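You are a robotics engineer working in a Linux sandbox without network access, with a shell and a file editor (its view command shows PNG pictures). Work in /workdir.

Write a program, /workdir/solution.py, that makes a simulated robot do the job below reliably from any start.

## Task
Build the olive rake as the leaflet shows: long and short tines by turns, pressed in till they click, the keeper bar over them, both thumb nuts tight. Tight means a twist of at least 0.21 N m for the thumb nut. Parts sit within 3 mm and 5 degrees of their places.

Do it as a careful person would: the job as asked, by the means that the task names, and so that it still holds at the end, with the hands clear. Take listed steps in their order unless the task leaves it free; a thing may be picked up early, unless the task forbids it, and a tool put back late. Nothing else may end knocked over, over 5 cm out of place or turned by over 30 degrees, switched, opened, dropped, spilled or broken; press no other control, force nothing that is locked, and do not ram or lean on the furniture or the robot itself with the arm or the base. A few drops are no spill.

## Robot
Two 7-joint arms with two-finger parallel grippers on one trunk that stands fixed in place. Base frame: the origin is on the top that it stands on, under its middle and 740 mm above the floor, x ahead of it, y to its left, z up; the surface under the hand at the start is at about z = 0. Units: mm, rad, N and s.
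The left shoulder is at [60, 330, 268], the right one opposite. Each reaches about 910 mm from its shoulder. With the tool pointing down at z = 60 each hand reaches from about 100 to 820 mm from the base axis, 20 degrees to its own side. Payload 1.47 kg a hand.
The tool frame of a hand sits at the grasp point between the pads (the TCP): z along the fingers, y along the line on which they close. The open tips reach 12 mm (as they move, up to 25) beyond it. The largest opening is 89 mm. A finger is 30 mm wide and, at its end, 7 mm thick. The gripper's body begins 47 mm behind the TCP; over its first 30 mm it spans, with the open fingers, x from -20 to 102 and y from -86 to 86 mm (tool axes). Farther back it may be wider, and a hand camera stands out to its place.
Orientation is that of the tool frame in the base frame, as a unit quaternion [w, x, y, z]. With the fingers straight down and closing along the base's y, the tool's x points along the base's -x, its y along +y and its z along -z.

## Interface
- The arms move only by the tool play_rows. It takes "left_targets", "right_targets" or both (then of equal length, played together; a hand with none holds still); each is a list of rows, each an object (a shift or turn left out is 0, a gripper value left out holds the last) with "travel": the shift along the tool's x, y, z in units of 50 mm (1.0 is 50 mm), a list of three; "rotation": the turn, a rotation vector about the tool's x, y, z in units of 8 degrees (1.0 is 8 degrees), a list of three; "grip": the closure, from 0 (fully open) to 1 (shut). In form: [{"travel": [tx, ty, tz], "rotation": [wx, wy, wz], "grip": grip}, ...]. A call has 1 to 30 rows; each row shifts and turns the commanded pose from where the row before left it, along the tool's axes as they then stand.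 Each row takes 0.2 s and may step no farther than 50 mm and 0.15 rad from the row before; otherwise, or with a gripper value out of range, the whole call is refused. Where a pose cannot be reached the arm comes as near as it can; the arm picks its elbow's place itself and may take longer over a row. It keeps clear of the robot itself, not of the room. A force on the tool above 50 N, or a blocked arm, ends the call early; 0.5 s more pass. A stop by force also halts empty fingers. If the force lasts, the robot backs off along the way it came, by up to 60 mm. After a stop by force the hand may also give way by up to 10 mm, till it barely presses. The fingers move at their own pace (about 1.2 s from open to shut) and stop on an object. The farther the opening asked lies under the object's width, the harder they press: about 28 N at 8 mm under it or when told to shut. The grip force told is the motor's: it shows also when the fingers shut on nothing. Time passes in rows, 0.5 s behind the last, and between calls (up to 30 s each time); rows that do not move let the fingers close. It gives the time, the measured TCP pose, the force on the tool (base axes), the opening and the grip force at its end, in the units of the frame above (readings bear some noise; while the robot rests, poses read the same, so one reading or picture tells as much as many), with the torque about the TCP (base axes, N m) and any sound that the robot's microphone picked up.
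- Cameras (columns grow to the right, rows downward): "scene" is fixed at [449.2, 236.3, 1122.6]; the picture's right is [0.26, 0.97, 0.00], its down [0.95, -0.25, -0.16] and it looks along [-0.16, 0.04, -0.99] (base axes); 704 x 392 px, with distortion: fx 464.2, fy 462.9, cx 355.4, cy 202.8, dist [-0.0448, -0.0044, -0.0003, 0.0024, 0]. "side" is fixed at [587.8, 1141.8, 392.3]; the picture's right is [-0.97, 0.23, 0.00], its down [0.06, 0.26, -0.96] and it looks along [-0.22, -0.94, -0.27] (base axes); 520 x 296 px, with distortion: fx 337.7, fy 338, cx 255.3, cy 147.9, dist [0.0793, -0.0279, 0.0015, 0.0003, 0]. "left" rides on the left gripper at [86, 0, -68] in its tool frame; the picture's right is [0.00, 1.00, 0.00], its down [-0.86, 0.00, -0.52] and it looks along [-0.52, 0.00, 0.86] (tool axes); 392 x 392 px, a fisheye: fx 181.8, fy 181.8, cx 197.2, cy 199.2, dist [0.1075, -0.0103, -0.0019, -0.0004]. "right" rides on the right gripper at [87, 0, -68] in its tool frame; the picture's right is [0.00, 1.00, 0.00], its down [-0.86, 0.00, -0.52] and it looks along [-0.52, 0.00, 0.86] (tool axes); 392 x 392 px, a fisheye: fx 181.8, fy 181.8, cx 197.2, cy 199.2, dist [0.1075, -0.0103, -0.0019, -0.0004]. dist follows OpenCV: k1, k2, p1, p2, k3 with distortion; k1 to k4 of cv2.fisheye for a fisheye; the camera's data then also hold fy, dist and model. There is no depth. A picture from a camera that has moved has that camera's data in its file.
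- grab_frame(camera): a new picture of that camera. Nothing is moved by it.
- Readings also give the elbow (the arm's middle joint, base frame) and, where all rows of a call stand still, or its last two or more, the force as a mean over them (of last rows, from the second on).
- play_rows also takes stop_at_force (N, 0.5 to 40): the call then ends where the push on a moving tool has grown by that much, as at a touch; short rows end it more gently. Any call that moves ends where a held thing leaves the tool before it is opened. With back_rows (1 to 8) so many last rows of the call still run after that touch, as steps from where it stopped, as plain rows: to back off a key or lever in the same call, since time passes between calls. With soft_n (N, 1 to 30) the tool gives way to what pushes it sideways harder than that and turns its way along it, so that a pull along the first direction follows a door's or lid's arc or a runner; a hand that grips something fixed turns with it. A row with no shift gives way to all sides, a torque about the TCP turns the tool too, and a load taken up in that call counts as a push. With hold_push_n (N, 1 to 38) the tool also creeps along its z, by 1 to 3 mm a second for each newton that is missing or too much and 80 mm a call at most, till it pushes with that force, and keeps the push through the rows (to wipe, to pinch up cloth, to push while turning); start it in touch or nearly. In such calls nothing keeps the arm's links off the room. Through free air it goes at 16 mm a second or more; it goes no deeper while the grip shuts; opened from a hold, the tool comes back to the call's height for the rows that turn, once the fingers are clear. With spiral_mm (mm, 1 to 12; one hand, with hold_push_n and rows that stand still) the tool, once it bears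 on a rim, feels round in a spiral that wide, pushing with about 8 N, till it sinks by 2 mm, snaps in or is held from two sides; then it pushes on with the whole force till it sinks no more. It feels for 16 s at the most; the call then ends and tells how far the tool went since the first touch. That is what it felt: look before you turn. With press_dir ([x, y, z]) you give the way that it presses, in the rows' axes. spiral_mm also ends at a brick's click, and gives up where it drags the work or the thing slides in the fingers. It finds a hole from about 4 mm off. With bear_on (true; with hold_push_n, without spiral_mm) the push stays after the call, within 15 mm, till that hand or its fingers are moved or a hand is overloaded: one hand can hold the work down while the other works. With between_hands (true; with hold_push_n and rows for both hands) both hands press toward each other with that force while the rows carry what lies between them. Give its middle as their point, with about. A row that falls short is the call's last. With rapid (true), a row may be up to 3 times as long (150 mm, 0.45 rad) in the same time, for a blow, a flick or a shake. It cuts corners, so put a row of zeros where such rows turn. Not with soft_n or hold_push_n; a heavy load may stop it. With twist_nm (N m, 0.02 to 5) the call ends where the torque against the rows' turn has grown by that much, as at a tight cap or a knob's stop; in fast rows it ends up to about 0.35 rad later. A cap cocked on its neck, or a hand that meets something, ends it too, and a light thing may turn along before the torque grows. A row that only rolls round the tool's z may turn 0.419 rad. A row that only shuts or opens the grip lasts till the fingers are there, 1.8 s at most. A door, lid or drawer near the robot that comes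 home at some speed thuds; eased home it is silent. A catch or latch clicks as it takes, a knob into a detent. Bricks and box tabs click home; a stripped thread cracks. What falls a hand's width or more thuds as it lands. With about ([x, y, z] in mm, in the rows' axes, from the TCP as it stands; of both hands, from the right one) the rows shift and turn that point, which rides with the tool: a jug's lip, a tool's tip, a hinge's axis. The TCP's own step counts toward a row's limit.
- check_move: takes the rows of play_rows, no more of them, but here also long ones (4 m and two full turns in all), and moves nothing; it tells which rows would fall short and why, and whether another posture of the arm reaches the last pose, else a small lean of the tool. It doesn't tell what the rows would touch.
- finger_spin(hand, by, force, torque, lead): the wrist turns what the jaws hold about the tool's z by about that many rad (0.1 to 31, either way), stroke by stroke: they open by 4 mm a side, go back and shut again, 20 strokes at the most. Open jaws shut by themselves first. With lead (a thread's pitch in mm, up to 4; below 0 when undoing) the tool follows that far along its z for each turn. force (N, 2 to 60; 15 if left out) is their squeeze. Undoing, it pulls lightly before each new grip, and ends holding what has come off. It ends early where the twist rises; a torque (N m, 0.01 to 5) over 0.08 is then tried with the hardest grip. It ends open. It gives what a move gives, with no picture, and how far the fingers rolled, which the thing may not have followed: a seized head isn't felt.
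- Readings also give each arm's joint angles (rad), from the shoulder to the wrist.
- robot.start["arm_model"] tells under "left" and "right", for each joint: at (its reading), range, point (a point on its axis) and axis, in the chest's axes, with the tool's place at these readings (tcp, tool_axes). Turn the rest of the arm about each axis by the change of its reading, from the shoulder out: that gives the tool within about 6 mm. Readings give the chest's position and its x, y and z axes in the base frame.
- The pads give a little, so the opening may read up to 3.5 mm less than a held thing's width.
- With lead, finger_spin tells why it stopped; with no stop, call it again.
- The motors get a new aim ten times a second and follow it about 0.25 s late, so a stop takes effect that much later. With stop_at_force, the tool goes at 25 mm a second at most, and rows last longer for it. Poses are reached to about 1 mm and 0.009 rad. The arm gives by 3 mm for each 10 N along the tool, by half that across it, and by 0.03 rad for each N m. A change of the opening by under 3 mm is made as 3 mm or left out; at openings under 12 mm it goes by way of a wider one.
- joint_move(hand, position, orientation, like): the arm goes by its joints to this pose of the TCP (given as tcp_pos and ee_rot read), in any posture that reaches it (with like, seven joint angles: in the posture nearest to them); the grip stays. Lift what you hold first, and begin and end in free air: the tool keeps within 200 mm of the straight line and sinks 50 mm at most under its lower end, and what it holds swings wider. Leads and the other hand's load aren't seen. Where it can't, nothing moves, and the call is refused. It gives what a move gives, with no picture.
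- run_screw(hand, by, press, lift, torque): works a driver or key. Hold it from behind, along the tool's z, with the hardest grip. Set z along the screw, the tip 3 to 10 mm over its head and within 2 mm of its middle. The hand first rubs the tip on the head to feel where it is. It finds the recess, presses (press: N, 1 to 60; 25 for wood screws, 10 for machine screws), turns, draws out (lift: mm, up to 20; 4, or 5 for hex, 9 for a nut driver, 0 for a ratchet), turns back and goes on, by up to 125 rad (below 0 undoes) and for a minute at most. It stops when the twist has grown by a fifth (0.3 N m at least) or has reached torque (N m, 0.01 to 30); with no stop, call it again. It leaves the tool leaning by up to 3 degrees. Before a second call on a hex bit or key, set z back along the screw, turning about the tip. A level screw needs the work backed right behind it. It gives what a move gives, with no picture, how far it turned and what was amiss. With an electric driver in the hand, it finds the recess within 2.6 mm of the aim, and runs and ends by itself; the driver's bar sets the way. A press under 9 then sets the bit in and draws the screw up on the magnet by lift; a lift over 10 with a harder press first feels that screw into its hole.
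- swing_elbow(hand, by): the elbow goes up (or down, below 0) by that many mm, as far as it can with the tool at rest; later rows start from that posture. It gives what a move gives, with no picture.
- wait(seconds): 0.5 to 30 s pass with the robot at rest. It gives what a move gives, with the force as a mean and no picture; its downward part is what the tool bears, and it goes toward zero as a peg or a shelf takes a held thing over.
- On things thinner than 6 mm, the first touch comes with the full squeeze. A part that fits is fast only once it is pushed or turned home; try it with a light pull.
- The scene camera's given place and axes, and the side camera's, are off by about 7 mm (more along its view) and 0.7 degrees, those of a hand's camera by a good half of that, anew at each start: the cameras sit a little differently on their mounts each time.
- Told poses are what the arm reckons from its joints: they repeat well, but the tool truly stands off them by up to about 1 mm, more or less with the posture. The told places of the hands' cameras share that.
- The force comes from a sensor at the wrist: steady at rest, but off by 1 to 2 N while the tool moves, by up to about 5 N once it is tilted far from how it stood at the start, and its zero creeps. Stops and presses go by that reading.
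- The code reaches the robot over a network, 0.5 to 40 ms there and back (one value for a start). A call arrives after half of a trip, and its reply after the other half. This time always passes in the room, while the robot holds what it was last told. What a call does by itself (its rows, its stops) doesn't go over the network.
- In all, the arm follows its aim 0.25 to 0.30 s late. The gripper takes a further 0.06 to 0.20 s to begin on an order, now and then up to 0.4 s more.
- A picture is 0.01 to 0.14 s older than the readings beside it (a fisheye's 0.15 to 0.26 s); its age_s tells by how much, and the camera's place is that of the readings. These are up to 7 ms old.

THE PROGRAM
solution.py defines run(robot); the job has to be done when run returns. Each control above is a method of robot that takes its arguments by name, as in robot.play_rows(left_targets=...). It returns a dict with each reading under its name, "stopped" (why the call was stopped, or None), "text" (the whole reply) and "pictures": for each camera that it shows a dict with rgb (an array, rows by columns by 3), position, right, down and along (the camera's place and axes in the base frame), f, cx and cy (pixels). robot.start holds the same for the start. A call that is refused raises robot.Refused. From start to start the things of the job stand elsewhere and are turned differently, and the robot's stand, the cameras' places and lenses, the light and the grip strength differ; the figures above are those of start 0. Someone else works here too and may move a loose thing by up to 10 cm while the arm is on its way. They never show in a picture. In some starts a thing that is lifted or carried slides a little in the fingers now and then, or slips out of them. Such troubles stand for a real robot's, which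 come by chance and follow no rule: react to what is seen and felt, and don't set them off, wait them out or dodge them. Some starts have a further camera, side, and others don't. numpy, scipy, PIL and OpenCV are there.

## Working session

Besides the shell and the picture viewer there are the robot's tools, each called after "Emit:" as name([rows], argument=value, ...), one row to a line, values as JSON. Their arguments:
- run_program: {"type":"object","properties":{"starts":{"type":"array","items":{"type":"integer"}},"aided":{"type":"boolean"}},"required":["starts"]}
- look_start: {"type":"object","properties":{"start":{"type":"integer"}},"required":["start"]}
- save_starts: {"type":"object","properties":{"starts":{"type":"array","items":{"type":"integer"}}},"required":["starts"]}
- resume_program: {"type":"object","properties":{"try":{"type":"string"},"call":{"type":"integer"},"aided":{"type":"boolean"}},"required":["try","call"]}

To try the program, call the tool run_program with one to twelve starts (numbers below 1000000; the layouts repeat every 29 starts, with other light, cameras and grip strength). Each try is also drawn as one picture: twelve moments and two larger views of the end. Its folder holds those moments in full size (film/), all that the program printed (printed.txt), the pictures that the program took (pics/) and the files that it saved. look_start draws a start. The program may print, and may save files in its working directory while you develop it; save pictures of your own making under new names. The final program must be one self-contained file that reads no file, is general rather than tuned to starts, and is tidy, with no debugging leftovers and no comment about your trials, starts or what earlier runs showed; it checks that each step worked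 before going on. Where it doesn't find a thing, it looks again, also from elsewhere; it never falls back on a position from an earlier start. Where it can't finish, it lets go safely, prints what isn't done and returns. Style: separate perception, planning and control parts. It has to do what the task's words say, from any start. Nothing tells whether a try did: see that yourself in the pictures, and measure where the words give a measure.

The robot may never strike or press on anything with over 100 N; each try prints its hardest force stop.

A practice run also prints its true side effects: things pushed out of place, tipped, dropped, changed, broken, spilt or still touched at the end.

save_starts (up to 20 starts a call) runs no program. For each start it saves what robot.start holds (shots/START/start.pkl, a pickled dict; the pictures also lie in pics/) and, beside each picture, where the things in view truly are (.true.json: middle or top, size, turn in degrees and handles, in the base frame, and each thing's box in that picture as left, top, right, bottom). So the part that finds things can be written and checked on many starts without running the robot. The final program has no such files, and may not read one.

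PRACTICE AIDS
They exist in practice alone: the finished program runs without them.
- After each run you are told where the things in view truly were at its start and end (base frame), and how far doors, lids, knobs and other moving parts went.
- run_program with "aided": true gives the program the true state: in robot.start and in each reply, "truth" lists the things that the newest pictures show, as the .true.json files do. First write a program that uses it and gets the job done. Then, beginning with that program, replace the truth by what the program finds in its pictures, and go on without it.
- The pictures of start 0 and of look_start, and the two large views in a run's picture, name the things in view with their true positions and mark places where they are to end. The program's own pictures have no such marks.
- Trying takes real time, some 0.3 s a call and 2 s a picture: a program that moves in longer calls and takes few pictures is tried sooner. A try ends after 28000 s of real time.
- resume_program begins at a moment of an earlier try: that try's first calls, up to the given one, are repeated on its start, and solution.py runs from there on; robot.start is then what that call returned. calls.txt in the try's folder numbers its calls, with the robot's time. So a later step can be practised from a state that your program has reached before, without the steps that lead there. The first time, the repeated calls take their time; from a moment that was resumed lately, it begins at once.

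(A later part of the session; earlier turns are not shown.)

```bash
cd /workdir && cat src/h_arm.py
```

```text
# ======================================================================================
# Control
# ======================================================================================

class Trouble(Exception):
    """A step did not work."""


class Lost(Trouble):
    """The hand no longer holds its part."""


def grip_row(width):
    return {"grip": float(np.clip(1 - width / 88.9, 0.0, 1.0))}


class Arm:
    """One arm's moves and readings. `aim` follows the pose that the robot was last told."""

    def __init__(self, robot, hand, readings):
        self.robot, self.hand, self.readings = robot, hand, readings
        chest = Pose(np.array(readings["chest position"]), np.array(readings["chest axes"]).T)
        self.kinematics = Kinematics(readings["arm_model"][hand], chest)
        self.aim = self.pose
        self.mount = np.zeros(6)
        self.load = None        # points of the held part, in tool axes
        self.load_up = None     # the way, in tool axes, that is to point up when it is put down
        self.heard = ""
        self.stowed = False

    def reading(self, name):
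        return np.array(self.readings[f"{self.hand}_{name}"], float)

    @property
    def pose(self):
        return Pose(self.reading("tcp_pos"), Rotation.from_quat(np.roll(self.reading("ee_rot"), -1)).as_matrix())

    @property
    def width(self):
        return float(self.reading("width"))

    @property
    def roll(self):
        return -self.kinematics.sense * self.reading("joint angles")[6]

    @property
    def twisted(self):
        """Whether the upper arm has turned over, so that the elbow can't be kept on top."""
        return abs(self.reading("joint angles")[2]) > np.pi / 2

    def assume(self, joints):
        goal = self.kinematics.pose_at(joints)
        orientation = np.roll(Rotation.from_matrix(goal.R).as_quat(), 1)
        self.readings.update(self.robot.joint_move(hand=self.hand, position=goal.p.tolist(),
                                                   orientation=orientation.tolist(), like=joints.tolist()))
        self.aim, self.stowed = self.pose, joints is STOWED

    def rows(self, poses):
        return [{"travel": (a.to_local(b.p) / 50.0).tolist(),
                 "rotation": (turn_vector(a.R.T @ b.R) / np.radians(8.0)).tolist()}
                for a, b in zip([self.aim] + poses, poses)]

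    def play(self, rows, **options):
        """Plays the rows and tells whether they ran to their end."""
        reply = self.robot.play_rows(**{self.hand + "_targets": rows}, **options)
        self.readings.update(reply)
        self.heard += "".join(line for line in reply["text"].splitlines() if "heard" in line)
        if reply["stopped"]:
            self.aim = self.pose
        if self.load is not None and (self.width < 2.5 or "left the" in (reply["stopped"] or "")):
            self.open(self.width + 14.0)
            raise Lost("it slipped out of the fingers")
        return not reply["stopped"]

    def follow(self, poses, **options):
        for first in range(0, len(poses), 30):
            part = poses[first:first + 30]
            rows = self.rows(part)
            self.aim = part[-1]
            if not self.play(rows, **options):
                return False
        return True

    def go(self, poses, wary=False):
        """Follows the poses through free air and makes sure of getting there."""
        if not self.follow(poses, **({"stop_at_force": 12.0} if wary else {})):
            raise Trouble(f"the {self.hand} arm met something on its way")
        distance, angle = self.pose.gap(poses[-1])
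        if (distance > 2.0 or angle > 0.015) and norm(self.reading("wrist_force")) < 10.0:
            self.aim = self.pose
            self.follow(straight_line(self.aim, poses[-1]))
            distance, angle = self.pose.gap(poses[-1])
        if distance > 6.0 or angle > 0.05:
            self.aim = self.pose
            raise Trouble(f"the {self.hand} arm fell short of its aim")

    def go_far(self, poses, wary):
        """Like go, and raises the elbow wherever it strays from the posture that the plans reckon with."""
        while True:
            if self.kinematics.elbow_drift(self.reading("joint angles"), [self.aim])[0] > 0.6 * ELBOW_DRIFT:
                self.readings.update(self.robot.swing_elbow(hand=self.hand, by=200.0))
            if not poses:
                return
            strays = self.kinematics.elbow_drift(self.reading("joint angles"), poses) > ELBOW_DRIFT
            count = max(np.argmax(strays), 4) if strays.any() else len(poses)
            self.go(poses[:count], wary)
            poses = poses[count:]

    def move(self, pose, step=45.0):
        self.go(straight_line(self.aim, pose, step))

    def creep(self, pose):
        self.go(straight_line(self.aim, pose, FEELING_STEP), wary=True)

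    def shift(self, by, step=45.0, **options):
        return self.follow(straight_line(self.aim, self.aim.shifted(by), step), **options)

    def centre(self, local, point, within=0.5):
        """Shifts the hand till its point `local` is measured at `point`."""
        for _ in range(2):
            error = point - self.pose.to_base(local)
            if norm(error) > within:
                self.shift(error)

    def feel_down(self, depth, force, step=FEELING_STEP):
        """Lowers the hand by `depth` at most and tells whether it touched."""
        return not self.shift(-UP * depth, step, stop_at_force=force)

    def feel_in(self, tip, mouth, depth, taps, step=4.0):
        """Lowers the held part's point `tip` into an opening, trying round about if it meets the rim."""
        sideways = self.aim.R[:, 1]
        for offset in tap_offsets(taps) @ [np.cross(sideways, UP), sideways]:
            self.centre(tip, mouth + offset + UP * 10.0)
            self.feel_down(10.0 + depth + 5.0, 4.0, step)
            sunk = mouth[2] - self.pose.to_base(tip)[2]
            if sunk > 5.5:
                return
            self.shift(UP * (10.0 + sunk), 8.0)
        raise Trouble("it does not go into its place")

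    def spiral_in(self, tip, mouth, depth):
        """Like feel_in, for a part that is held so firmly that it can be rubbed over the rim."""
        def sunk():
            return mouth[2] - self.pose.to_base(tip)[2]

        for offset in [np.zeros(3)] + [3.0 * heading(angle) for angle in np.arange(3) * 2 * np.pi / 3]:
            self.centre(tip, mouth + offset + UP * 10.0)
            self.feel_down(10.0 + depth + 5.0, 4.0, 2.5)
            if sunk() < 0.0:        # it hangs lower than was thought
                tip = tip + sunk() * UP @ self.pose.R
            if sunk() < 5.5:
                self.play([{"travel": [0.0, 0.0, 0.0]}] * 5, hold_push_n=8.0, spiral_mm=5.0)
                self.aim = self.pose
            if sunk() > 5.5:
                return
            self.shift(UP * (10.0 + sunk()), 8.0)
        raise Trouble("it does not go into its place")

    def push_till_click(self, limit):
        """Pushes down harder and harder, then eases off. Tells whether a click was heard."""
        for push in [5.0] + [2.0] * int(limit / 3.3):
            if "snap" in self.heard or self.reading("wrist_force")[2] > limit:
                break
            self.shift(-UP * push, 2.5)
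        self.follow(straight_line(self.aim, self.pose, 5.0))
        return "snap" in self.heard

    def roll_rows(self, angle, count, sink=0.0):
        """Rows that turn the hand clockwise about its own z and let it sink along it."""
        self.aim = Pose(self.aim.to_base([0.0, 0.0, sink]), self.aim.R @ turn(UP * angle))
        return [{"travel": [0.0, 0.0, sink / count / 50.0],
                 "rotation": [0.0, 0.0, angle / count / np.radians(8.0)]}] * count

    def allows(self, poses):
        """Whether the robot finds the whole path in reach and clear of itself."""
        stride = int(np.ceil(len(poses) / 30))
        rows = self.rows(poses[::-stride][::-1])
        try:
            return "every row is in reach" in self.robot.check_move(**{self.hand + "_targets": rows})["text"]
        except self.robot.Refused:
            return False

    def open(self, width):
        self.load = None
        if abs(self.width - width) > 2.0:
            self.play([grip_row(width)])

    def shut(self):
        self.play([grip_row(0.0)])
        return self.width

    def hold(self, points, up):
        """Notes that the fingers have a thing with this outline and this upper side (base frame)."""
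        self.load, self.load_up = self.pose.to_local(points), up @ self.pose.R

    def look(self):
        self.play([{"travel": [0.0, 0.0, 0.0]}])
        return self.view(self.robot.grab_frame(camera=self.hand)["pictures"][self.hand])

    def view(self, picture):
        view = View(picture, self.mount)
        for part in hand_parts(self.width)[:4]:
            view.hide(self.pose.to_base(part * vec(1.1, 1.1, 1.0)))
        view.usable[int(view.centre[1] + 0.72 * view.focal[1]):] = 0
        return view

    def body(self):
        """The arm as it stands, as obstacles."""
        links, radii = self.kinematics.links(self.reading("joint angles")[None])
        parts = {f"link {i}": Rod(p, p, r) for i, (p, r) in enumerate(zip(links[0], radii))}
        half = np.vstack(hand_parts(self.width))[:, 1].max()
        parts["gripper"] = Box(self.pose, (-60, 40), (-half, half), (-150, 25))
        parts["camera"] = Box(self.pose, (0, 105), (-22, 22), (-150, -47))
        return parts
```

```bash
cd /workdir && cat src/j_bench.py
```

```text
class Bench:
    """Both arms and what is known of the table: getting about, looking, picking, putting down."""

    def __init__(self, robot):
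        self.robot = robot
        # A picture that shows nothing of use may also make a fit fail outright.
        self.mishaps = (Trouble, robot.Refused, ValueError, IndexError, ArithmeticError, cv2.error)
        readings = dict(robot.start)
        self.arms = [Arm(robot, hand, readings) for hand in HANDS]
        self.fixed = robot_body({arm.hand: arm.kinematics.shoulder for arm in self.arms})
        self.loose_bar, self.loose_nuts = None, []
        self.head, self.racks = None, {}
        self.leaflet_fronts = np.full(len(LEAFLET_STRIPS), 60.0)
        self.nuts_lie_upright = True
        self.tried_holds = []       # those of the step at hand
        self.put_aside = []         # where things were put down that still lie there
        self.worker = self.helper = self.busy = None

    # ---- what stands where -------------------------------------------------------------

    def note_tine(self, foot, kind):
        self.fixed[f"tine {foot}"] = Rod(foot, foot + UP * (kind.length - 4), 4.5)

    def forget_tine(self, foot):
        self.fixed.pop(f"tine {foot}", None)

    def forget_place(self, place):
        """Notes that no nut is to be avoided or looked for at this place."""
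        self.loose_nuts = [other for other in self.loose_nuts if norm(other - place) > 25.0]

    def vacant_slots(self):
        return [foot for feet in self.racks.values() for foot in feet if f"tine {foot}" not in self.fixed]

    def things(self):
        things = dict(self.fixed)
        for number, place in enumerate(self.loose_nuts):
            things[f"loose nut {number}"] = Rod(place, place + UP * 2.0, NUT_RADIUS + 2.0)
        if self.loose_bar is not None:
            things["loose bar"] = Box(self.loose_bar, *BAR_EXTENT)
        return things

    def on_table(self, point):
        u, n, _ = self.head.to_local(point)
        return abs(u) < 650 and -390 < n < 450

    def on_free_table(self, point, margin):
        gap = min(thing.distance(at_height(point, 8.0)) for thing in self.fixed.values())
        return self.on_table(point) and gap > margin

    def note_leaflet(self, view):
        self.leaflet_fronts = np.maximum(self.leaflet_fronts, find_leaflet_front(view, self.head))
        self.fixed.update(leaflet_room(self.head, self.leaflet_fronts))

    def note_loose_things(self, view, around, half_x, half_y):
        """Renews what is known of the bar and the nuts in the part of the table that the view shows."""
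        def covered(place):
            return view.shows(place) and np.all(abs(around.to_local(place)[:2]) < (half_x, half_y))

        nuts = [place for place in find_round_spots(view, around, half_x, half_y)
                if self.on_free_table(place, 5.0)]
        self.loose_nuts = [place for place in self.loose_nuts if not covered(place)] + nuts
        if "set bar" not in self.fixed:
            bar, score = find_bar(view, around, half_x, half_y)
            if score > 0.3 and self.on_free_table(bar.p, 5.0):
                self.loose_bar = bar
            elif self.loose_bar is not None and covered(self.loose_bar.p):
                self.loose_bar = None

    # ---- getting about -----------------------------------------------------------------

    def other(self, arm):
        return self.arms[1 - self.arms.index(arm)]

    def mover(self, arm, width=None, loaded=True):
        shape = hand_parts(arm.width if width is None else width)
        if loaded and arm.load is not None:
            shape.append(arm.load)
        idle_arm = self.other(arm).body() if self.other(arm) is not self.busy else {}
        return Mover(arm.kinematics, arm.hand, np.vstack(shape), {**self.things(), **idle_arm})

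    def take_route(self, arm, routes, onward=()):
        for route in itertools.islice(routes, 4):
            if arm.allows(route + list(onward)):
                for close, poses in self.mover(arm).paced(arm.aim, route):
                    arm.go_far(poses, close)
                return True
        return False

    def travel(self, arm, goal, then=None, height=TRANSIT_Z):
        """Takes the hand to the goal, if it can get there and straight on to `then`."""
        return self.take_route(arm, self.mover(arm).routes(arm.aim, arm.roll, goal, height),
                               [] if then is None else straight_line(goal, then))

    def reach(self, arm, goals, height=TRANSIT_Z, room=10.0):
        """Takes the hand to the first of the goals that it can get to and that has so much room."""
        mover = self.mover(arm)
        roomy = (goal for first in range(0, len(goals), 40)
                 for goal, gap in zip(goals[first:], mover.clearance(goals[first:first + 40])) if gap > room)
        return any(self.travel(arm, goal, height=height) for goal in itertools.islice(roomy, 8))

    def carry(self, goals):
        """Takes the held part to one of the goals by the head, low if it can, and gives that goal."""
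        arm, mover = self.worker, self.mover(self.worker)
        for goal in goals:
            if self.take_route(arm, mover.low_routes(arm.aim, arm.roll, goal, self.head)):
                return goal
        for goal in goals:
            if self.travel(arm, goal, height=TRANSIT_Z + 15.0):
                return goal
        raise Trouble("there is no way to carry it to the head")

    def park(self, arm):
        """Puts the arm out of the other's way, and out of the scene camera's."""
        if arm.stowed:
            return
        kinematics = arm.kinematics
        if arm is self.helper:
            goals = [kinematics.pose_at(STANDBY)]
        else:
            places = [at_height(kinematics.shoulder + 320 * heading(angle), z) for z in (400.0, 340.0)
                      for angle in np.radians((45, 65)) * np.sign(kinematics.shoulder[1])]
            goals = [kinematics.join(place, np.zeros(3), roll) for place in places for roll in (0.0, 1.2, -1.2)]
        if arm.pose.gap(goals[0])[0] > 20.0 and not self.reach(arm, goals, 400.0):
            raise Trouble(f"the {arm.hand} arm can't get out of the way")
        if arm is self.helper:
            arm.assume(STOWED)

    def use(self, arm):
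        """Makes this the arm at work, with the other one parked."""
        if self.busy is not arm:
            self.busy = self.other(arm)
            self.park(self.busy)
            self.busy = arm
        if arm.stowed or (arm.twisted and self.reach(arm, [arm.kinematics.pose_at(STANDBY)], 400.0)):
            arm.assume(STANDBY)

    def draw_back(self, arm):
        """Takes the hand straight out of close quarters."""
        way = -arm.aim.R[:, 2] if arm.load is None else UP
        poses = [arm.aim.shifted(way * by) for by in np.arange(0.0, 201.0, 20.0)]
        gaps = np.minimum(self.mover(arm).clearance(poses), 14.0)
        gaps[0] -= 100.0 * (fingertip_height(arm.aim, arm.width) < 15.0)
        if np.argmax(gaps) > 0:
            arm.follow(straight_line(arm.aim, poses[np.argmax(gaps)], 15.0))

    # ---- looking -----------------------------------------------------------------------

    def masked(self, view, owner=None):
        """The view without the known things that could be taken for a loose part."""
        for name, thing in self.fixed.items():
            if name.startswith(("mast", "set", "tine", "leaflet")):
                for points in thing.outline():
                    view.hide(points)
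        for arm in self.arms:
            if arm is not owner:
                for part in hand_parts(arm.width):
                    view.hide(arm.pose.to_base(part))
        return view

    def look_from_afar(self):
        return View(self.robot.grab_frame(camera="scene")["pictures"]["scene"])

    def look_at(self, target, distance, side=None, yaws=None, slant=0.25, unlike=()):
        """A picture of the target from that far, from above or from about `side`; or None.

        It is taken from another place than the pictures that it has to be unlike.
        """
        arm = self.worker
        self.use(arm)
        if yaws is None:
            yaws = bearing(target - arm.kinematics.shoulder) + np.radians(np.arange(-140, 141, 20))
        screens = [thing for thing in self.fixed.values() if thing.distance(target) > 0.0]
        goals = []
        for cost, pose in viewing_poses(target, distance, yaws, slant):
            sight = pose.to_base(CAMERA) - target
            off = 0.0 if side is None else norm(sight / distance - side / norm(side))
            line = target + np.outer(np.linspace(0.0, 1.0, 30), sight)
            if (off < 0.4 and all(norm(view.position - line[-1]) > 0.35 * distance for view in unlike)
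                    and all(thing.distance(line).min() > 0.0 for thing in screens)):
                way, angle = arm.pose.gap(pose)
                goals.append((cost + 2000 * off + way + 100 * angle, pose))
        goals.sort(key=lambda goal: goal[0])
        if not self.reach(arm, [pose for _, pose in goals], room=24.0):
            return None
        view = arm.look()
        self.note_leaflet(view)
        return self.masked(view, arm)

    def look_closely(self, place, distances):
        """A picture of the place from the first of these distances that can be had, or None."""
        return next(filter(None, (self.look_at(place, distance) for distance in distances)), None)

    def look_around(self, place, distance, spread):
        """Pictures of the place from above and from three sides, or from as many as can be had."""
        views, angles = [], self.head.yaw + np.radians([-90, 30, 150, -30, -150, 90])
        for side in [None] + [UP + spread * heading(angle) for angle in angles]:
            if len(views) < 4:
                views += filter(None, [self.look_at(place, distance, side, unlike=views)])
        return views

    def table_views(self, near=None):
        """Pictures of the table from ever new places, each with the frame and extent it covers."""
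        places = [self.head.to_base([u, n, 0]) for u, n in [
            (-170, -170), (170, -170), (380, -130), (-380, -130), (0, -100), (250, 80), (-250, 80),
            (330, -280), (-330, -280), (0, 100), (520, 0), (-520, 0)]]
        if near is None:
            places.insert(0, None)
        else:
            places = [at_height(near, 0.0), None] + sorted(places, key=lambda place: norm(place - near))
        for place in places:
            if place is None:
                self.use(self.worker)
                self.park(self.worker)
                sight = self.masked(self.look_from_afar()), self.head, 650, 390
            else:
                sight = self.look_at(place, 400), Pose(place, self.head.R), 300, 300
            if sight[0] is not None:
                self.note_loose_things(*sight)
                yield sight

    def search(self, near, lengths, distance, spread, fit):
        """The first frame that fit(views, place) gives for a spot of such length, or None."""
        tried = []
        for sight in self.table_views(near):
            spots = [place for place, length, breadth in find_spots(*sight)
                     if lengths[0] < length < lengths[1] and breadth > 5.0 and self.on_table(place)]
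            for place in sorted(spots, key=lambda place: norm(place - sight[1].p))[:3]:
                if any(norm(place - other) < 30.0 for other in tried):
                    continue
                tried.append(place)
                views = self.look_around(place + UP * 10.0, distance, spread)
                frame = fit(views, place) if len(views) > 1 else None
                if frame is not None:
                    self.note_loose_things(views[0], Pose(place, self.head.R), 200, 200)
                    return frame
        return None

    # ---- picking and putting down ------------------------------------------------------

    def times_tried(self, hold):
        return sum(np.all(np.less(hold.gap(tried), (35.0, 0.3))) for tried in self.tried_holds)

    def approach(self, options, width, part, least_gap):
        """Takes a hand round the part to just behind the best pose, of those given as (cost, arm, pose).

        Gives that arm and pose, or None.
        """
        ranked = []
        for arm in self.arms:
            own = [(cost, pose) for cost, owner, pose in options if owner is arm]
            if own:
                mover = self.mover(arm, width)
                gaps = np.minimum(*(mover.clearance([backed_off(pose, by) for _, pose in own])
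                                    for by in (0.0, HOVER)))
                ranked += [(cost - 1.5 * min(gap, 22.0) + 60 * self.times_tried(pose), arm, pose)
                           for (cost, pose), gap in zip(own, gaps) if gap > least_gap]
        ranked.sort(key=lambda option: option[0])
        self.fixed["part"] = part
        try:
            for arm in dict.fromkeys(arm for _, arm, _ in ranked):
                self.use(arm)
                arm.open(width)
                for hold in [pose for _, owner, pose in ranked if owner is arm][:25]:
                    self.tried_holds.append(hold)
                    if self.travel(arm, backed_off(hold, HOVER), hold):
                        return arm, hold
                    self.tried_holds.pop()
        finally:
            del self.fixed["part"]
        return None

    def get_at(self, options, width, part, spots, least_gap=3.0):
        """Like approach. A part that can't be taken is dragged by one of the spots on its top instead."""
        found = self.approach(options, width, part, least_gap)
        if found is None:
            self.drag_out(part, spots)
            raise Trouble("it lay in a corner")
        return found

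    def drag_out(self, part, spots):
        options = [(cost + 20 * (arm is self.helper), arm, pose)
                   for spot in spots for cost, pose in pressing_poses(spot) for arm in self.arms]
        found = self.approach(options, 0.0, part, 2.0)
        if found is None:
            raise Trouble("no hand can get at it")
        arm, above = found
        mover = self.mover(arm)
        shift = next((shift for shift in ways_out(spots, self.things().values())
                      if mover.is_clear(straight_line(above, above.shifted(shift), 10.0), 1.0)), None)
        if shift is not None:
            arm.creep(above)
            arm.feel_down(10.0, 2.0, 1.5)
            arm.shift(-UP * 1.5)
            arm.shift(shift, FEELING_STEP, stop_at_force=12.0)
            arm.shift(UP * 7.0, FEELING_STEP, stop_at_force=12.0)

    def pick(self, arm, hold, part, outline, up, widths, beyond=0.0, lift=HOVER):
        """Takes the thing whose frame is `part`, lifts it, and gives that frame in tool axes."""
        opening, near = arm.width, backed_off(hold, 18.0)
        arm.creep(near)
        arm.centre(np.zeros(3), near.p)
        arm.shift(backed_off(hold, -beyond).p - near.p, FEELING_STEP, stop_at_force=5.0)
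        if arm.pose.gap(hold)[0] > 3.5 + beyond or not widths[0] < arm.shut() < widths[1]:
            arm.open(opening)
            arm.creep(backed_off(hold, HOVER))
            raise Trouble("it did not come between the fingers")
        middle = part.to_base(outline.mean(0))
        self.put_aside = [place for place in self.put_aside if norm(place - middle) > 60.0]
        held = part.within(arm.pose)
        held.p[1] -= held.to_base(outline.mean(0))[1]
        arm.hold(arm.pose.carrying(held).to_base(outline), up)
        arm.shift(UP * 8.0, 4.0)
        arm.shift(backed_off(hold, lift).p - hold.p, 12.0)
        return held

    def open_places(self, near):
        """Other places on the table, first those where the worker can take a thing most easily."""
        worker, things = self.worker, self.things()
        places = self.head.to_base(box_points((-460, 460), (-265, -105), (0, 0), 41.0)[::2])
        vacant = norm(places[:, None] - np.array([near] + self.put_aside)).min(1) > 50.0
        places = places[vacant & (places[:, 0] > 100.0)]
        room = np.min([thing.distance(places + UP * 10.0) for thing in things.values()], 0)
        holds = [Pose(place + UP * 35.0, pointing_down(self.head.yaw + yaw))
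                 for place in places for yaw in np.arange(4) * np.pi / 2]
        gaps = Mover(worker.kinematics, worker.hand, np.vstack(hand_parts(NUT_OPENING)), things).clearance(holds)
        radii = norm(places - at_height(worker.kinematics.shoulder, 0.0))
        costs = (norm(places - near) + 10 * np.maximum(abs(radii - 400.0), 110.0)
                 - 20 * np.minimum(room, 65.0) - 30 * np.maximum(gaps, 0.0).reshape(-1, 4).mean(1))
        return places[np.argsort(costs)]

    def resting_poses(self, arm):
        """Poses, the best first, in which the held thing lies on the open table, as upright as can be."""
        middle, tilt = arm.load.mean(0), righting_tilt(arm.load_up)[0]
        places = self.open_places(at_height(arm.pose.to_base(middle), 0.0))
        for chosen, share, yaws in itertools.product((places[:12], places[12:]), (1.0, 0.75, 0.0),
                                                     [(0, 180), (-90, 90, -45, 45, -135, 135)]):
            rests = [Pose.placing(middle, place, pointing_down(self.head.yaw + yaw, share * tilt))
                     for place in chosen for yaw in np.radians(yaws)]
            rests = [rest.raised(-rest.to_base(arm.load)[:, 2].min()) for rest in rests]
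            gaps = self.mover(arm).clearance([rest.raised(15.0) for rest in rests])
            yield from itertools.islice(itertools.compress(rests, gaps > 20.0), 4)

    def set_aside(self, arm):
        """Puts the held thing down on the open table and gives the place."""
        for rest in itertools.islice(self.resting_poses(arm), 16):
            if any(self.travel(arm, rest.raised(HOVER), rest.raised(2.0), z) for z in (90.0, TRANSIT_Z)):
                self.put_aside.append(at_height(rest.to_base(arm.load.mean(0)), 0.0))
                self.put_down(arm)
                return self.put_aside[-1]
        raise Trouble("there is no room to put it down")

    def put_down(self, arm):
        """Lowers the held thing till it bears on something, and lets go of it."""
        arm.feel_down(arm.pose.to_base(arm.load)[:, 2].min() + 6.0, 3.0)
        arm.open(arm.width + 14.0)
        arm.follow(straight_line(arm.aim, backed_off(arm.aim, HOVER).raised(15.0), 25.0))

    def free_hand(self):
        """After a mishap: gets the hand clear and empty. Gives the place where its load went."""
        arm = self.busy
        if arm is None:
            return None
        try:
            self.draw_back(arm)
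            if arm.load is not None:
                return self.set_aside(arm)
        except self.mishaps:
            if arm.load is not None:
                with contextlib.suppress(*self.mishaps):
                    self.put_down(arm)
        return at_height(arm.pose.p, 0.0)
```

```bash
cd /workdir && sed -n 205,240p src/e_plan.py; cat src/b_view.py src/c_find.py
```

```text
    def __init__(self, start, end, radius):
        self.start, self.span, self.radius = np.array(start, float), np.subtract(end, start), radius

    def distance(self, points):
        offsets = points - self.start
        along = np.clip(offsets @ self.span / (self.span @ self.span + 1e-9), 0.0, 1.0)
        return norm(offsets - along[..., None] * self.span) - self.radius

    def outline(self):
        ball = box_points((-1, 1), (-1, 1), (-1, 1), 1.0)
        ball = (self.radius + 4.0) * ball / np.maximum(norm(ball), 0.1)[:, None]
        ends = self.start + np.outer(np.linspace(0, 1, int(norm(self.span) / 60) + 2), self.span)
        return [np.vstack([a + ball, b + ball]) for a, b in zip(ends, ends[1:])]


class Drum:
    """An upright cylinder on the table."""

    def __init__(self, foot, radius, height):
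        self.foot, self.size = foot, vec(radius, height)

    def distance(self, points):
        offsets = points - self.foot
        beyond = np.stack([norm(offsets[..., :2]), offsets[..., 2]], -1) - self.size
        return norm(np.maximum(beyond, 0.0)) + np.minimum(beyond.max(-1), 0.0)


def robot_body(shoulders):
    """The robot's fixed parts: its camera mast and the arms' pedestals."""
    base = Pose.level([0, 0, 0], 0.0)
    body = {"mast foot": Rod([0, 0, -20], [0, 0, 10], 52.0),
            "mast neck": Rod([0, 0, 40], [0, 0, 70], 40.0),
            "mast plate": Box(base, (-115, 68), (-30, 30), (88, 112)),
            "mast": Rod([0, 0, 110], [-200, 0, 830], 22.0)}
    for hand, shoulder in shoulders.items():
        body[hand + " flange"] = Drum(at_height(shoulder, 0.0), 64.0, 10.0)
# ======================================================================================
# Perception
# ======================================================================================

class View:
    """A picture with its camera's model. `mount` corrects the camera's told place and axes."""

    def __init__(self, picture, mount=np.zeros(6)):
        self.picture = picture
        self.rgb = picture["rgb"]
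        told = np.array([picture["right"], picture["down"], picture["along"]], float)
        self.position = np.array(picture["position"]) + mount[:3] @ told
        self.axes = turn(mount[3:]) @ told
        self.focal = vec(picture["f"], picture.get("fy", picture["f"]))
        self.centre = vec(picture["cx"], picture["cy"])
        self.dist = list(picture.get("dist", [])) + [0.0] * 5
        self.fisheye = picture.get("model") == "fisheye"
        self.usable = np.full(self.rgb.shape[:2], 0 if self.fisheye else 255, np.uint8)
        if self.fisheye:
            middle = tuple(int(c) for c in self.centre)
            cv2.circle(self.usable, middle, int(1.17 * self.focal[0]), 255, -1)

    def project(self, points):
        x, y, z = np.moveaxis((points - self.position) @ self.axes.T, -1, 0)
        k = self.dist
        if self.fisheye:
            radius = np.hypot(x, y) + 1e-9
            angle = np.minimum(np.arctan2(radius, z), 1.6)
            scale = angle * np.polyval([k[3], k[2], k[1], k[0], 1.0], angle ** 2) / radius
            flat = x * scale, y * scale
        else:
            depth = np.maximum(z, 0.6 * np.hypot(x, y) + 1e-9)
            a, b = x / depth, y / depth
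            r2 = a * a + b * b
            scale = np.polyval([k[4], k[1], k[0], 1.0], r2)
            flat = (a * scale + 2 * k[2] * a * b + k[3] * (r2 + 2 * a * a),
                    b * scale + 2 * k[3] * a * b + k[2] * (r2 + 2 * b * b))
        return np.stack(flat, -1) * self.focal + self.centre

    def sample(self, image, points):
        """The image's values at rows of points in space, and which of these the view shows."""
        pixels = self.project(points).astype(np.float32).reshape(-1, points.shape[-2], 2)
        values = cv2.remap(image, pixels, None, cv2.INTER_LINEAR)
        seen = cv2.remap(self.usable, pixels, None, cv2.INTER_NEAREST) > 0
        return values.reshape(points.shape[:-1]), seen.reshape(points.shape[:-1])

    def shows(self, point):
        col, row = np.round(self.project(point)).astype(int)
        rows, cols = self.usable.shape
        return 0 <= row < rows and 0 <= col < cols and self.usable[row, col] > 0

    def hide(self, points):
        """Leaves out the part of the picture that the hull of these points covers."""
        sights = points - self.position
        ahead = points[sights @ self.axes[2] > 0.3 * norm(sights)]
        if len(ahead):
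            pixels = np.clip(self.project(ahead), -2000, 3000).astype(np.int32)
            cv2.fillConvexPoly(self.usable, cv2.convexHull(pixels), 0)

    def typical(self, image, percent):
        """The value under which so many percent of the picture's usable part lie."""
        return np.percentile(image[self.usable > 0] if self.usable.any() else image, percent)


class Patch:
    """A view laid out on the x-y plane of a frame: columns run along x, rows along y."""

    def __init__(self, view, frame, half_x, half_y, step):
        self.frame, self.step = frame, step
        self.xs = step * np.arange(-int(half_x / step), int(half_x / step) + 1)
        self.ys = step * np.arange(-int(half_y / step), int(half_y / step) + 1)
        x, y = np.meshgrid(self.xs, self.ys)
        self.pixels = view.project(frame.to_base(np.stack([x, y, 0 * x], -1))).astype(np.float32)
        self.rgb = np.maximum(cv2.remap(view.rgb.astype(np.float32), self.pixels, None,
                                        cv2.INTER_CUBIC), 0.0)
        self.seen = cv2.remap(view.usable, self.pixels, None, cv2.INTER_NEAREST) > 0

    def smooth(self, image, sigma):
        return cv2.GaussianBlur(image.astype(np.float32), (0, 0), sigma / self.step)

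    def sample(self, image, x, y):
        """The image's values at places in the frame, for arrays of one shape."""
        x, y = np.broadcast_arrays(x, y)
        cols = ((x - self.xs[0]) / self.step).astype(np.float32).reshape(-1, x.shape[-1])
        rows = ((y - self.ys[0]) / self.step).astype(np.float32).reshape(-1, x.shape[-1])
        image = image.astype(np.float32)
        parts = [cv2.remap(image, cols[i:i + 30000], rows[i:i + 30000], cv2.INTER_LINEAR)
                 for i in range(0, len(cols), 30000)]
        return np.concatenate(parts).reshape(x.shape)

    def kernel(self, reach, shape):
        """An averaging kernel over the places (x, y) for which shape(x, y) holds."""
        count = int(reach / self.step) + 1
        span = self.step * np.arange(-count, count + 1)
        weights = shape(*np.meshgrid(span, span)).astype(np.float32)
        return weights / weights.sum()

    def mean(self, image, kernel):
        return cv2.filter2D(image.astype(np.float32), -1, kernel, borderType=cv2.BORDER_CONSTANT)

    def ring_mean(self, image, inner, outer):
        return self.mean(image, self.kernel(
            outer, lambda x, y: (np.hypot(x, y) >= inner) & (np.hypot(x, y) <= outer)))

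    def point(self, row, col):
        return self.frame.to_base([self.xs[col], self.ys[row], 0.0])


def ramp(value, low, high):
    return np.clip((value - low) / (high - low), 0.0, 1.0)


def greenness(rgb):
    red, green, blue = np.moveaxis(rgb, -1, 0)
    return ramp((green - np.maximum(red, blue)) / (green + 15.0), 0.04, 0.16)


def best_strip(patch, evidence, length, width, rim, yaws):
    """The strip with most evidence on it and least around it: its frame and that lead."""
    best = (None, -np.inf)
    for yaw in yaws:
        def inside(x, y, margin=0.0):
            along = x * np.cos(yaw) + y * np.sin(yaw)
            across = y * np.cos(yaw) - x * np.sin(yaw)
            return (abs(along) <= length / 2 + margin) & (abs(across) <= width / 2 + margin)
        reach = length / 2 + width + rim
        kernel = (patch.kernel(reach, inside)
                  - patch.kernel(reach, lambda x, y: inside(x, y, rim) & ~inside(x, y, rim / 3)))
        score = patch.mean(evidence, kernel)
        row, col = np.unravel_index(np.argmax(score), score.shape)
        if score[row, col] > best[1]:
            best = (Pose.level(patch.point(row, col), patch.frame.yaw + yaw), score[row, col])
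    return best


def find_head(views):
    """The head's rough frame (x along it, y away from the robot), or None."""
    found = []
    for view in views:
        patch = Patch(view, Pose.level([350.0, 0.0, SOCKET_Z], 0.0), 500, 700, 5.0)
        green = greenness(patch.smooth(patch.rgb, 3.0)) * patch.seen
        found.append(best_strip(patch, green, HEAD_LENGTH, HEAD_WIDTH, 45.0,
                                np.radians(np.arange(0, 180, 2.5))))
    frame, score = max(found, key=lambda item: item[1])
    if score < 0.4:
        return None
    facing_away = frame.R[:, 1] @ frame.p > 0
    return Pose.level(at_height(frame.p, 0.0), frame.yaw + (0.0 if facing_away else np.pi))


def fit_circle(patch, image, x, y, radius, reach):
    """The middle of the circle near (x, y) across which the image rises most evenly."""
    angles = np.linspace(0, 2 * np.pi, 36, endpoint=False)
    span = np.linspace(-reach, reach, 25)
    xs, ys = np.meshgrid(x + span, y + span)

    def ring(r):
        return patch.sample(image, xs[..., None] + r * np.cos(angles),
                            ys[..., None] + r * np.sin(angles))
    rise = ring(radius + 0.7) - ring(radius - 0.7)
    score = np.tanh(rise / (np.percentile(abs(rise), 75) + 1e-6)).mean(-1)
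    weights = np.maximum(score - 0.93 * score.max(), 0.0) + 1e-12
    return np.average(xs, weights=weights), np.average(ys, weights=weights), score.max()


def find_sockets(view, head, slack):
    """The pixels of the head's sockets by their numbers. The frame may be off by `slack`."""
    patch = Patch(view, head.raised(SOCKET_Z), 135 + slack, 25 + 1.5 * slack, 0.5)
    rgb = patch.smooth(patch.rgb, 0.5)
    level = np.log(rgb[..., 1] + 8.0)
    around = patch.ring_mean(greenness(rgb) * patch.seen, 8.0, 10.5)
    dip = patch.ring_mean(level, 8.0, 10.5) - patch.ring_mean(level, 0.0, 5.5)
    hole = ramp(dip, 0.0, 0.8) * ramp(around, 0.6, 0.9)
    shifts = np.arange(-slack, slack + 0.1, 1.0)
    dx, dy, slope, scale = (grid.ravel() for grid in np.meshgrid(
        shifts, shifts, np.linspace(-1, 1, 15) * slack / 300, np.linspace(0.94, 1.06, 9)))
    xs = dx[:, None] + scale[:, None] * SOCKETS
    ys = dy[:, None] + slope[:, None] * SOCKETS
    scores = patch.sample(hole, xs, ys)
    best = np.argmax(scores.sum(1))
    found = {}
    for number in np.flatnonzero(scores[best] > 0.25):
        x, y, fit = fit_circle(patch, level, xs[best, number], ys[best, number],
                               SOCKET_RADIUS * scale[best], 2.5)
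        if fit > 0.55:
            found[number] = view.project(patch.frame.to_base([x, y, 0.0]))
    return found


def fit_head_and_mount(sightings, head):
    """The head's frame and the camera's mount error that explain the sockets seen.

    Each sighting is a picture with its find_sockets result. Also gives the misfit in pixels.
    """
    spread = vec(4.0, 4.0, 6.0, 0.008, 0.008, 0.008)

    def unpack(values):
        return Pose.level(head.p + vec(*values[:2], 0.0), head.yaw + values[2] / 200), values[3:] * spread

    def misfits(values):
        frame, mount = unpack(values)
        return np.concatenate([
            (View(picture, mount).project(frame.to_base([[SOCKETS[n], 0.0, SOCKET_Z] for n in found]))
             - np.array(list(found.values()))).ravel() for picture, found in sightings])

    fit = least_squares(lambda values: np.r_[misfits(values), 0.6 * values[3:]], np.zeros(9),
                        loss="soft_l1", f_scale=0.7)
    return *unpack(fit.x), float(np.sqrt(np.mean(misfits(fit.x) ** 2)))


def climb(score, spread, rounds=5, count=400):
    """The offsets, searched within about `spread`, at which score(offsets) peaks, and that peak."""
    random = np.random.default_rng(0)
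    middle, spread = np.zeros(len(spread)), np.array(spread, float)
    for _ in range(rounds):
        trials = middle + spread * random.uniform(-1, 1, (count, len(spread)))
        best = trials[np.argsort(score(trials))[-count // 25:]]
        middle, spread = best.mean(0), np.maximum(2.5 * best.std(0), 0.25 * spread)
    return middle, float(score(middle[None])[0])


def edge_score(view, image, inner, outer, scale):
    """How plainly the image stands higher at the inner points than at their outer partners."""
    (high, seen_in), (low, seen_out) = view.sample(image, inner), view.sample(image, outer)
    seen = seen_in & seen_out
    return (np.tanh((high - low) / scale) * seen).sum(-1) / np.maximum(seen.sum(-1), seen.shape[-1] / 3)


def vividness(rgb):
    """High on orange, yellow and brass, lower on wood, about 0 on grey and green."""
    rgb = cv2.GaussianBlur(rgb.astype(np.float32), (0, 0), 0.6)
    return (rgb[..., 0] - rgb[..., 2]) / (rgb[..., 0] + rgb[..., 2] + 25.0)


def darkness(rgb):
    return -np.log(cv2.GaussianBlur(rgb[..., 0].astype(np.float32), (0, 0), 0.6) + 20.0)


def tine_score(view, image, feet, axes, kind, band):
    """How well the sides of tines with these feet and axes (N x 3) show in a vividness image."""
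    along = np.linspace(SHANK + COLLAR + 10.0, kind.length - 4.0, 12)
    middles = feet[:, None] + along[:, None] * axes[:, None]
    side = np.cross(axes[:, None], middles - view.position)
    side /= norm(side)[..., None]
    radius = kind.radius(along)[:, None]
    return np.minimum(*(edge_score(view, image, middles + sign * (radius - band) * side,
                                   middles + sign * (radius + band) * side, 0.12) for sign in (-1, 1)))


def find_rack(view, head, side):
    """The kind and the feet of the tines that stand in line beyond this end of the head, or None."""
    image = vividness(view.rgb)
    for kind in (LONG, SHORT):      # five short tines would also fit in a row of six long ones
        row = side * RACK_PITCH * np.arange(len(kind.sockets))

        def feet(places):
            u, n = places[:, :1] + row, places[:, 1:] + 0 * row
            return head.to_base(np.stack([u, n, 0 * u + RACK_Z - SHANK], -1))

        def scores(places, band=1.3):
            points = feet(places).reshape(-1, 3)
            axes = np.tile(UP, (len(points), 1))
            return tine_score(view, image, points, axes, kind, band).reshape(len(places), -1)

        grid = np.array(list(itertools.product(side * np.arange(200, 300, 2.0), np.arange(-40, 31, 2.0))))
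        rough = grid[np.argmax(scores(grid, 2.5).mean(1))]
        place = rough + climb(lambda trials: scores(rough + trials).mean(1), [2.5, 2.5])[0]
        if scores(place[None]).min() > 0.45:
            return kind, list(feet(place[None])[0])
    return None


def find_leaflet_front(view, head):
    """For each strip along the head, how far behind it the view shows the bare table."""
    patch = Patch(view, Pose(head.to_base([0, 250, 0]), head.R), 450, 195, 5.0)
    wood = max(view.typical(vividness(view.rgb), 85), 0.25)
    taken = patch.ring_mean((vividness(patch.rgb) < 0.6 * wood) | ~patch.seen, 0.0, 12.0) > 0.4
    taken[-4:] = True
    return np.array([250 + patch.ys[np.argmax(taken[:, abs(patch.xs - u) <= 45].any(1))]
                     for u in LEAFLET_STRIPS])


def find_bar(view, around, half_x, half_y):
    """The rough frame of a dark bar that lies on the table, and a score from 0 to 1."""
    patch = Patch(view, around.raised(BAR_HEIGHT), half_x + 200, half_y + 200, 5.0)
    rgb = patch.smooth(patch.rgb, 3.0)
    wood = np.percentile(rgb[..., 0][patch.seen], 60) if patch.seen.any() else 255.0
    grey = 1 - ramp(np.ptp(rgb, axis=-1) / (rgb.max(-1) + 20.0), 0.18, 0.32)
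    dark = grey * (1 - ramp(rgb[..., 0] / wood, 0.55, 0.75)) * patch.seen
    frame, score = best_strip(patch, dark, BAR_LENGTH, BAR_WIDTH, 30.0, np.radians(np.arange(0, 180, 2.0)))
    return Pose(at_height(frame.p, 0.0), frame.R), score


def bar_edges(eye, band):
    """Pairs of points inside and outside the bar's outline and holes, in its own frame."""
    def level(outside):
        return 0.0 if outside else BAR_HEIGHT
    pairs = []
    for sign in (-1, 1):
        y, x = sign * BAR_WIDTH / 2, sign * BAR_LENGTH / 2
        z = level(sign * eye[1] > BAR_WIDTH / 2)
        pairs += [((u, y - sign * band, z), (u, y + sign * band, z)) for u in np.linspace(-162, 162, 19)]
        z = level(sign * eye[0] > BAR_LENGTH / 2)
        pairs += [((x - sign * band, n, z), (x + sign * band, n, z)) for n in np.linspace(-12, 12, 9)]
    return np.array(pairs).transpose(1, 0, 2)


def fit_bar(view, frame, spread):
    """The bar's frame near the given one (spread: three shifts, three turns), and the fit."""
    image = darkness(view.rgb)
    for band, share in ((4.0, 1.0), (1.5, 0.3)):
        inner, outer = bar_edges(frame.to_local(view.position), band)

        def score(trials):
            R = frame.R @ turn(trials[:, 3:])
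            origin = frame.to_base(trials[:, :3])[:, None]
            return edge_score(view, image, origin + inner @ R.transpose(0, 2, 1),
                              origin + outer @ R.transpose(0, 2, 1), 0.5)
        offsets, fit = climb(score, share * np.array(spread))
        frame = Pose(frame.to_base(offsets[:3]), frame.R @ turn(offsets[3:]))
    return frame, fit


def fit_nut(view, face, reach):
    """The middle of the nut's top face near the origin of the frame `face`, or None."""
    patch = Patch(view, face, reach + 25, reach + 25, 0.5)
    rgb = patch.smooth(patch.rgb, 0.5)
    level = np.log(rgb[..., 1] + 15.0)
    yellow = level - np.log(rgb[..., 2] + 15.0)
    mean = patch.ring_mean(level, 6.5, 12.5)
    spread = np.sqrt(np.maximum(patch.ring_mean(level ** 2, 6.5, 12.5) - mean ** 2, 0.0))
    beyond = [patch.ring_mean(image, 6.5, 12.5) - patch.ring_mean(image, 17.0, 22.0) for image in (level, yellow)]
    score = (ramp(mean - patch.ring_mean(level, 0.0, 3.0) - 1.5 * spread, 0.0, 1.5)
             * ramp(np.hypot(beyond[0], 1.5 * beyond[1]), 0.08, 0.3)
             * (patch.ring_mean(yellow, 6.5, 12.5) > 0.2))
    score *= np.hypot(*np.meshgrid(patch.xs, patch.ys)) <= reach
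    row, col = np.unravel_index(np.argmax(score), score.shape)
    if score[row, col] < 0.1:
        return None
    x, y, _ = fit_circle(patch, level, patch.xs[col], patch.ys[row], NUT_BORE, 2.0)
    return face.to_base([x, y, 0.0])


def fit_held_nut(view, nut):
    """Where the hub of a held nut ends. If it is seen far off its frame, it has slid down."""
    face = fit_nut(view, nut.raised(NUT_HEIGHT), 12.0)
    if face is None:
        return nut.p
    sight, off = face - view.position, (nut.p - face)[:2]
    if norm(off) > 2.5:
        face = face + sight * np.clip(off @ sight[:2] / (sight[:2] @ sight[:2]), 0.0, 0.15)
    return face - UP * NUT_HEIGHT
```

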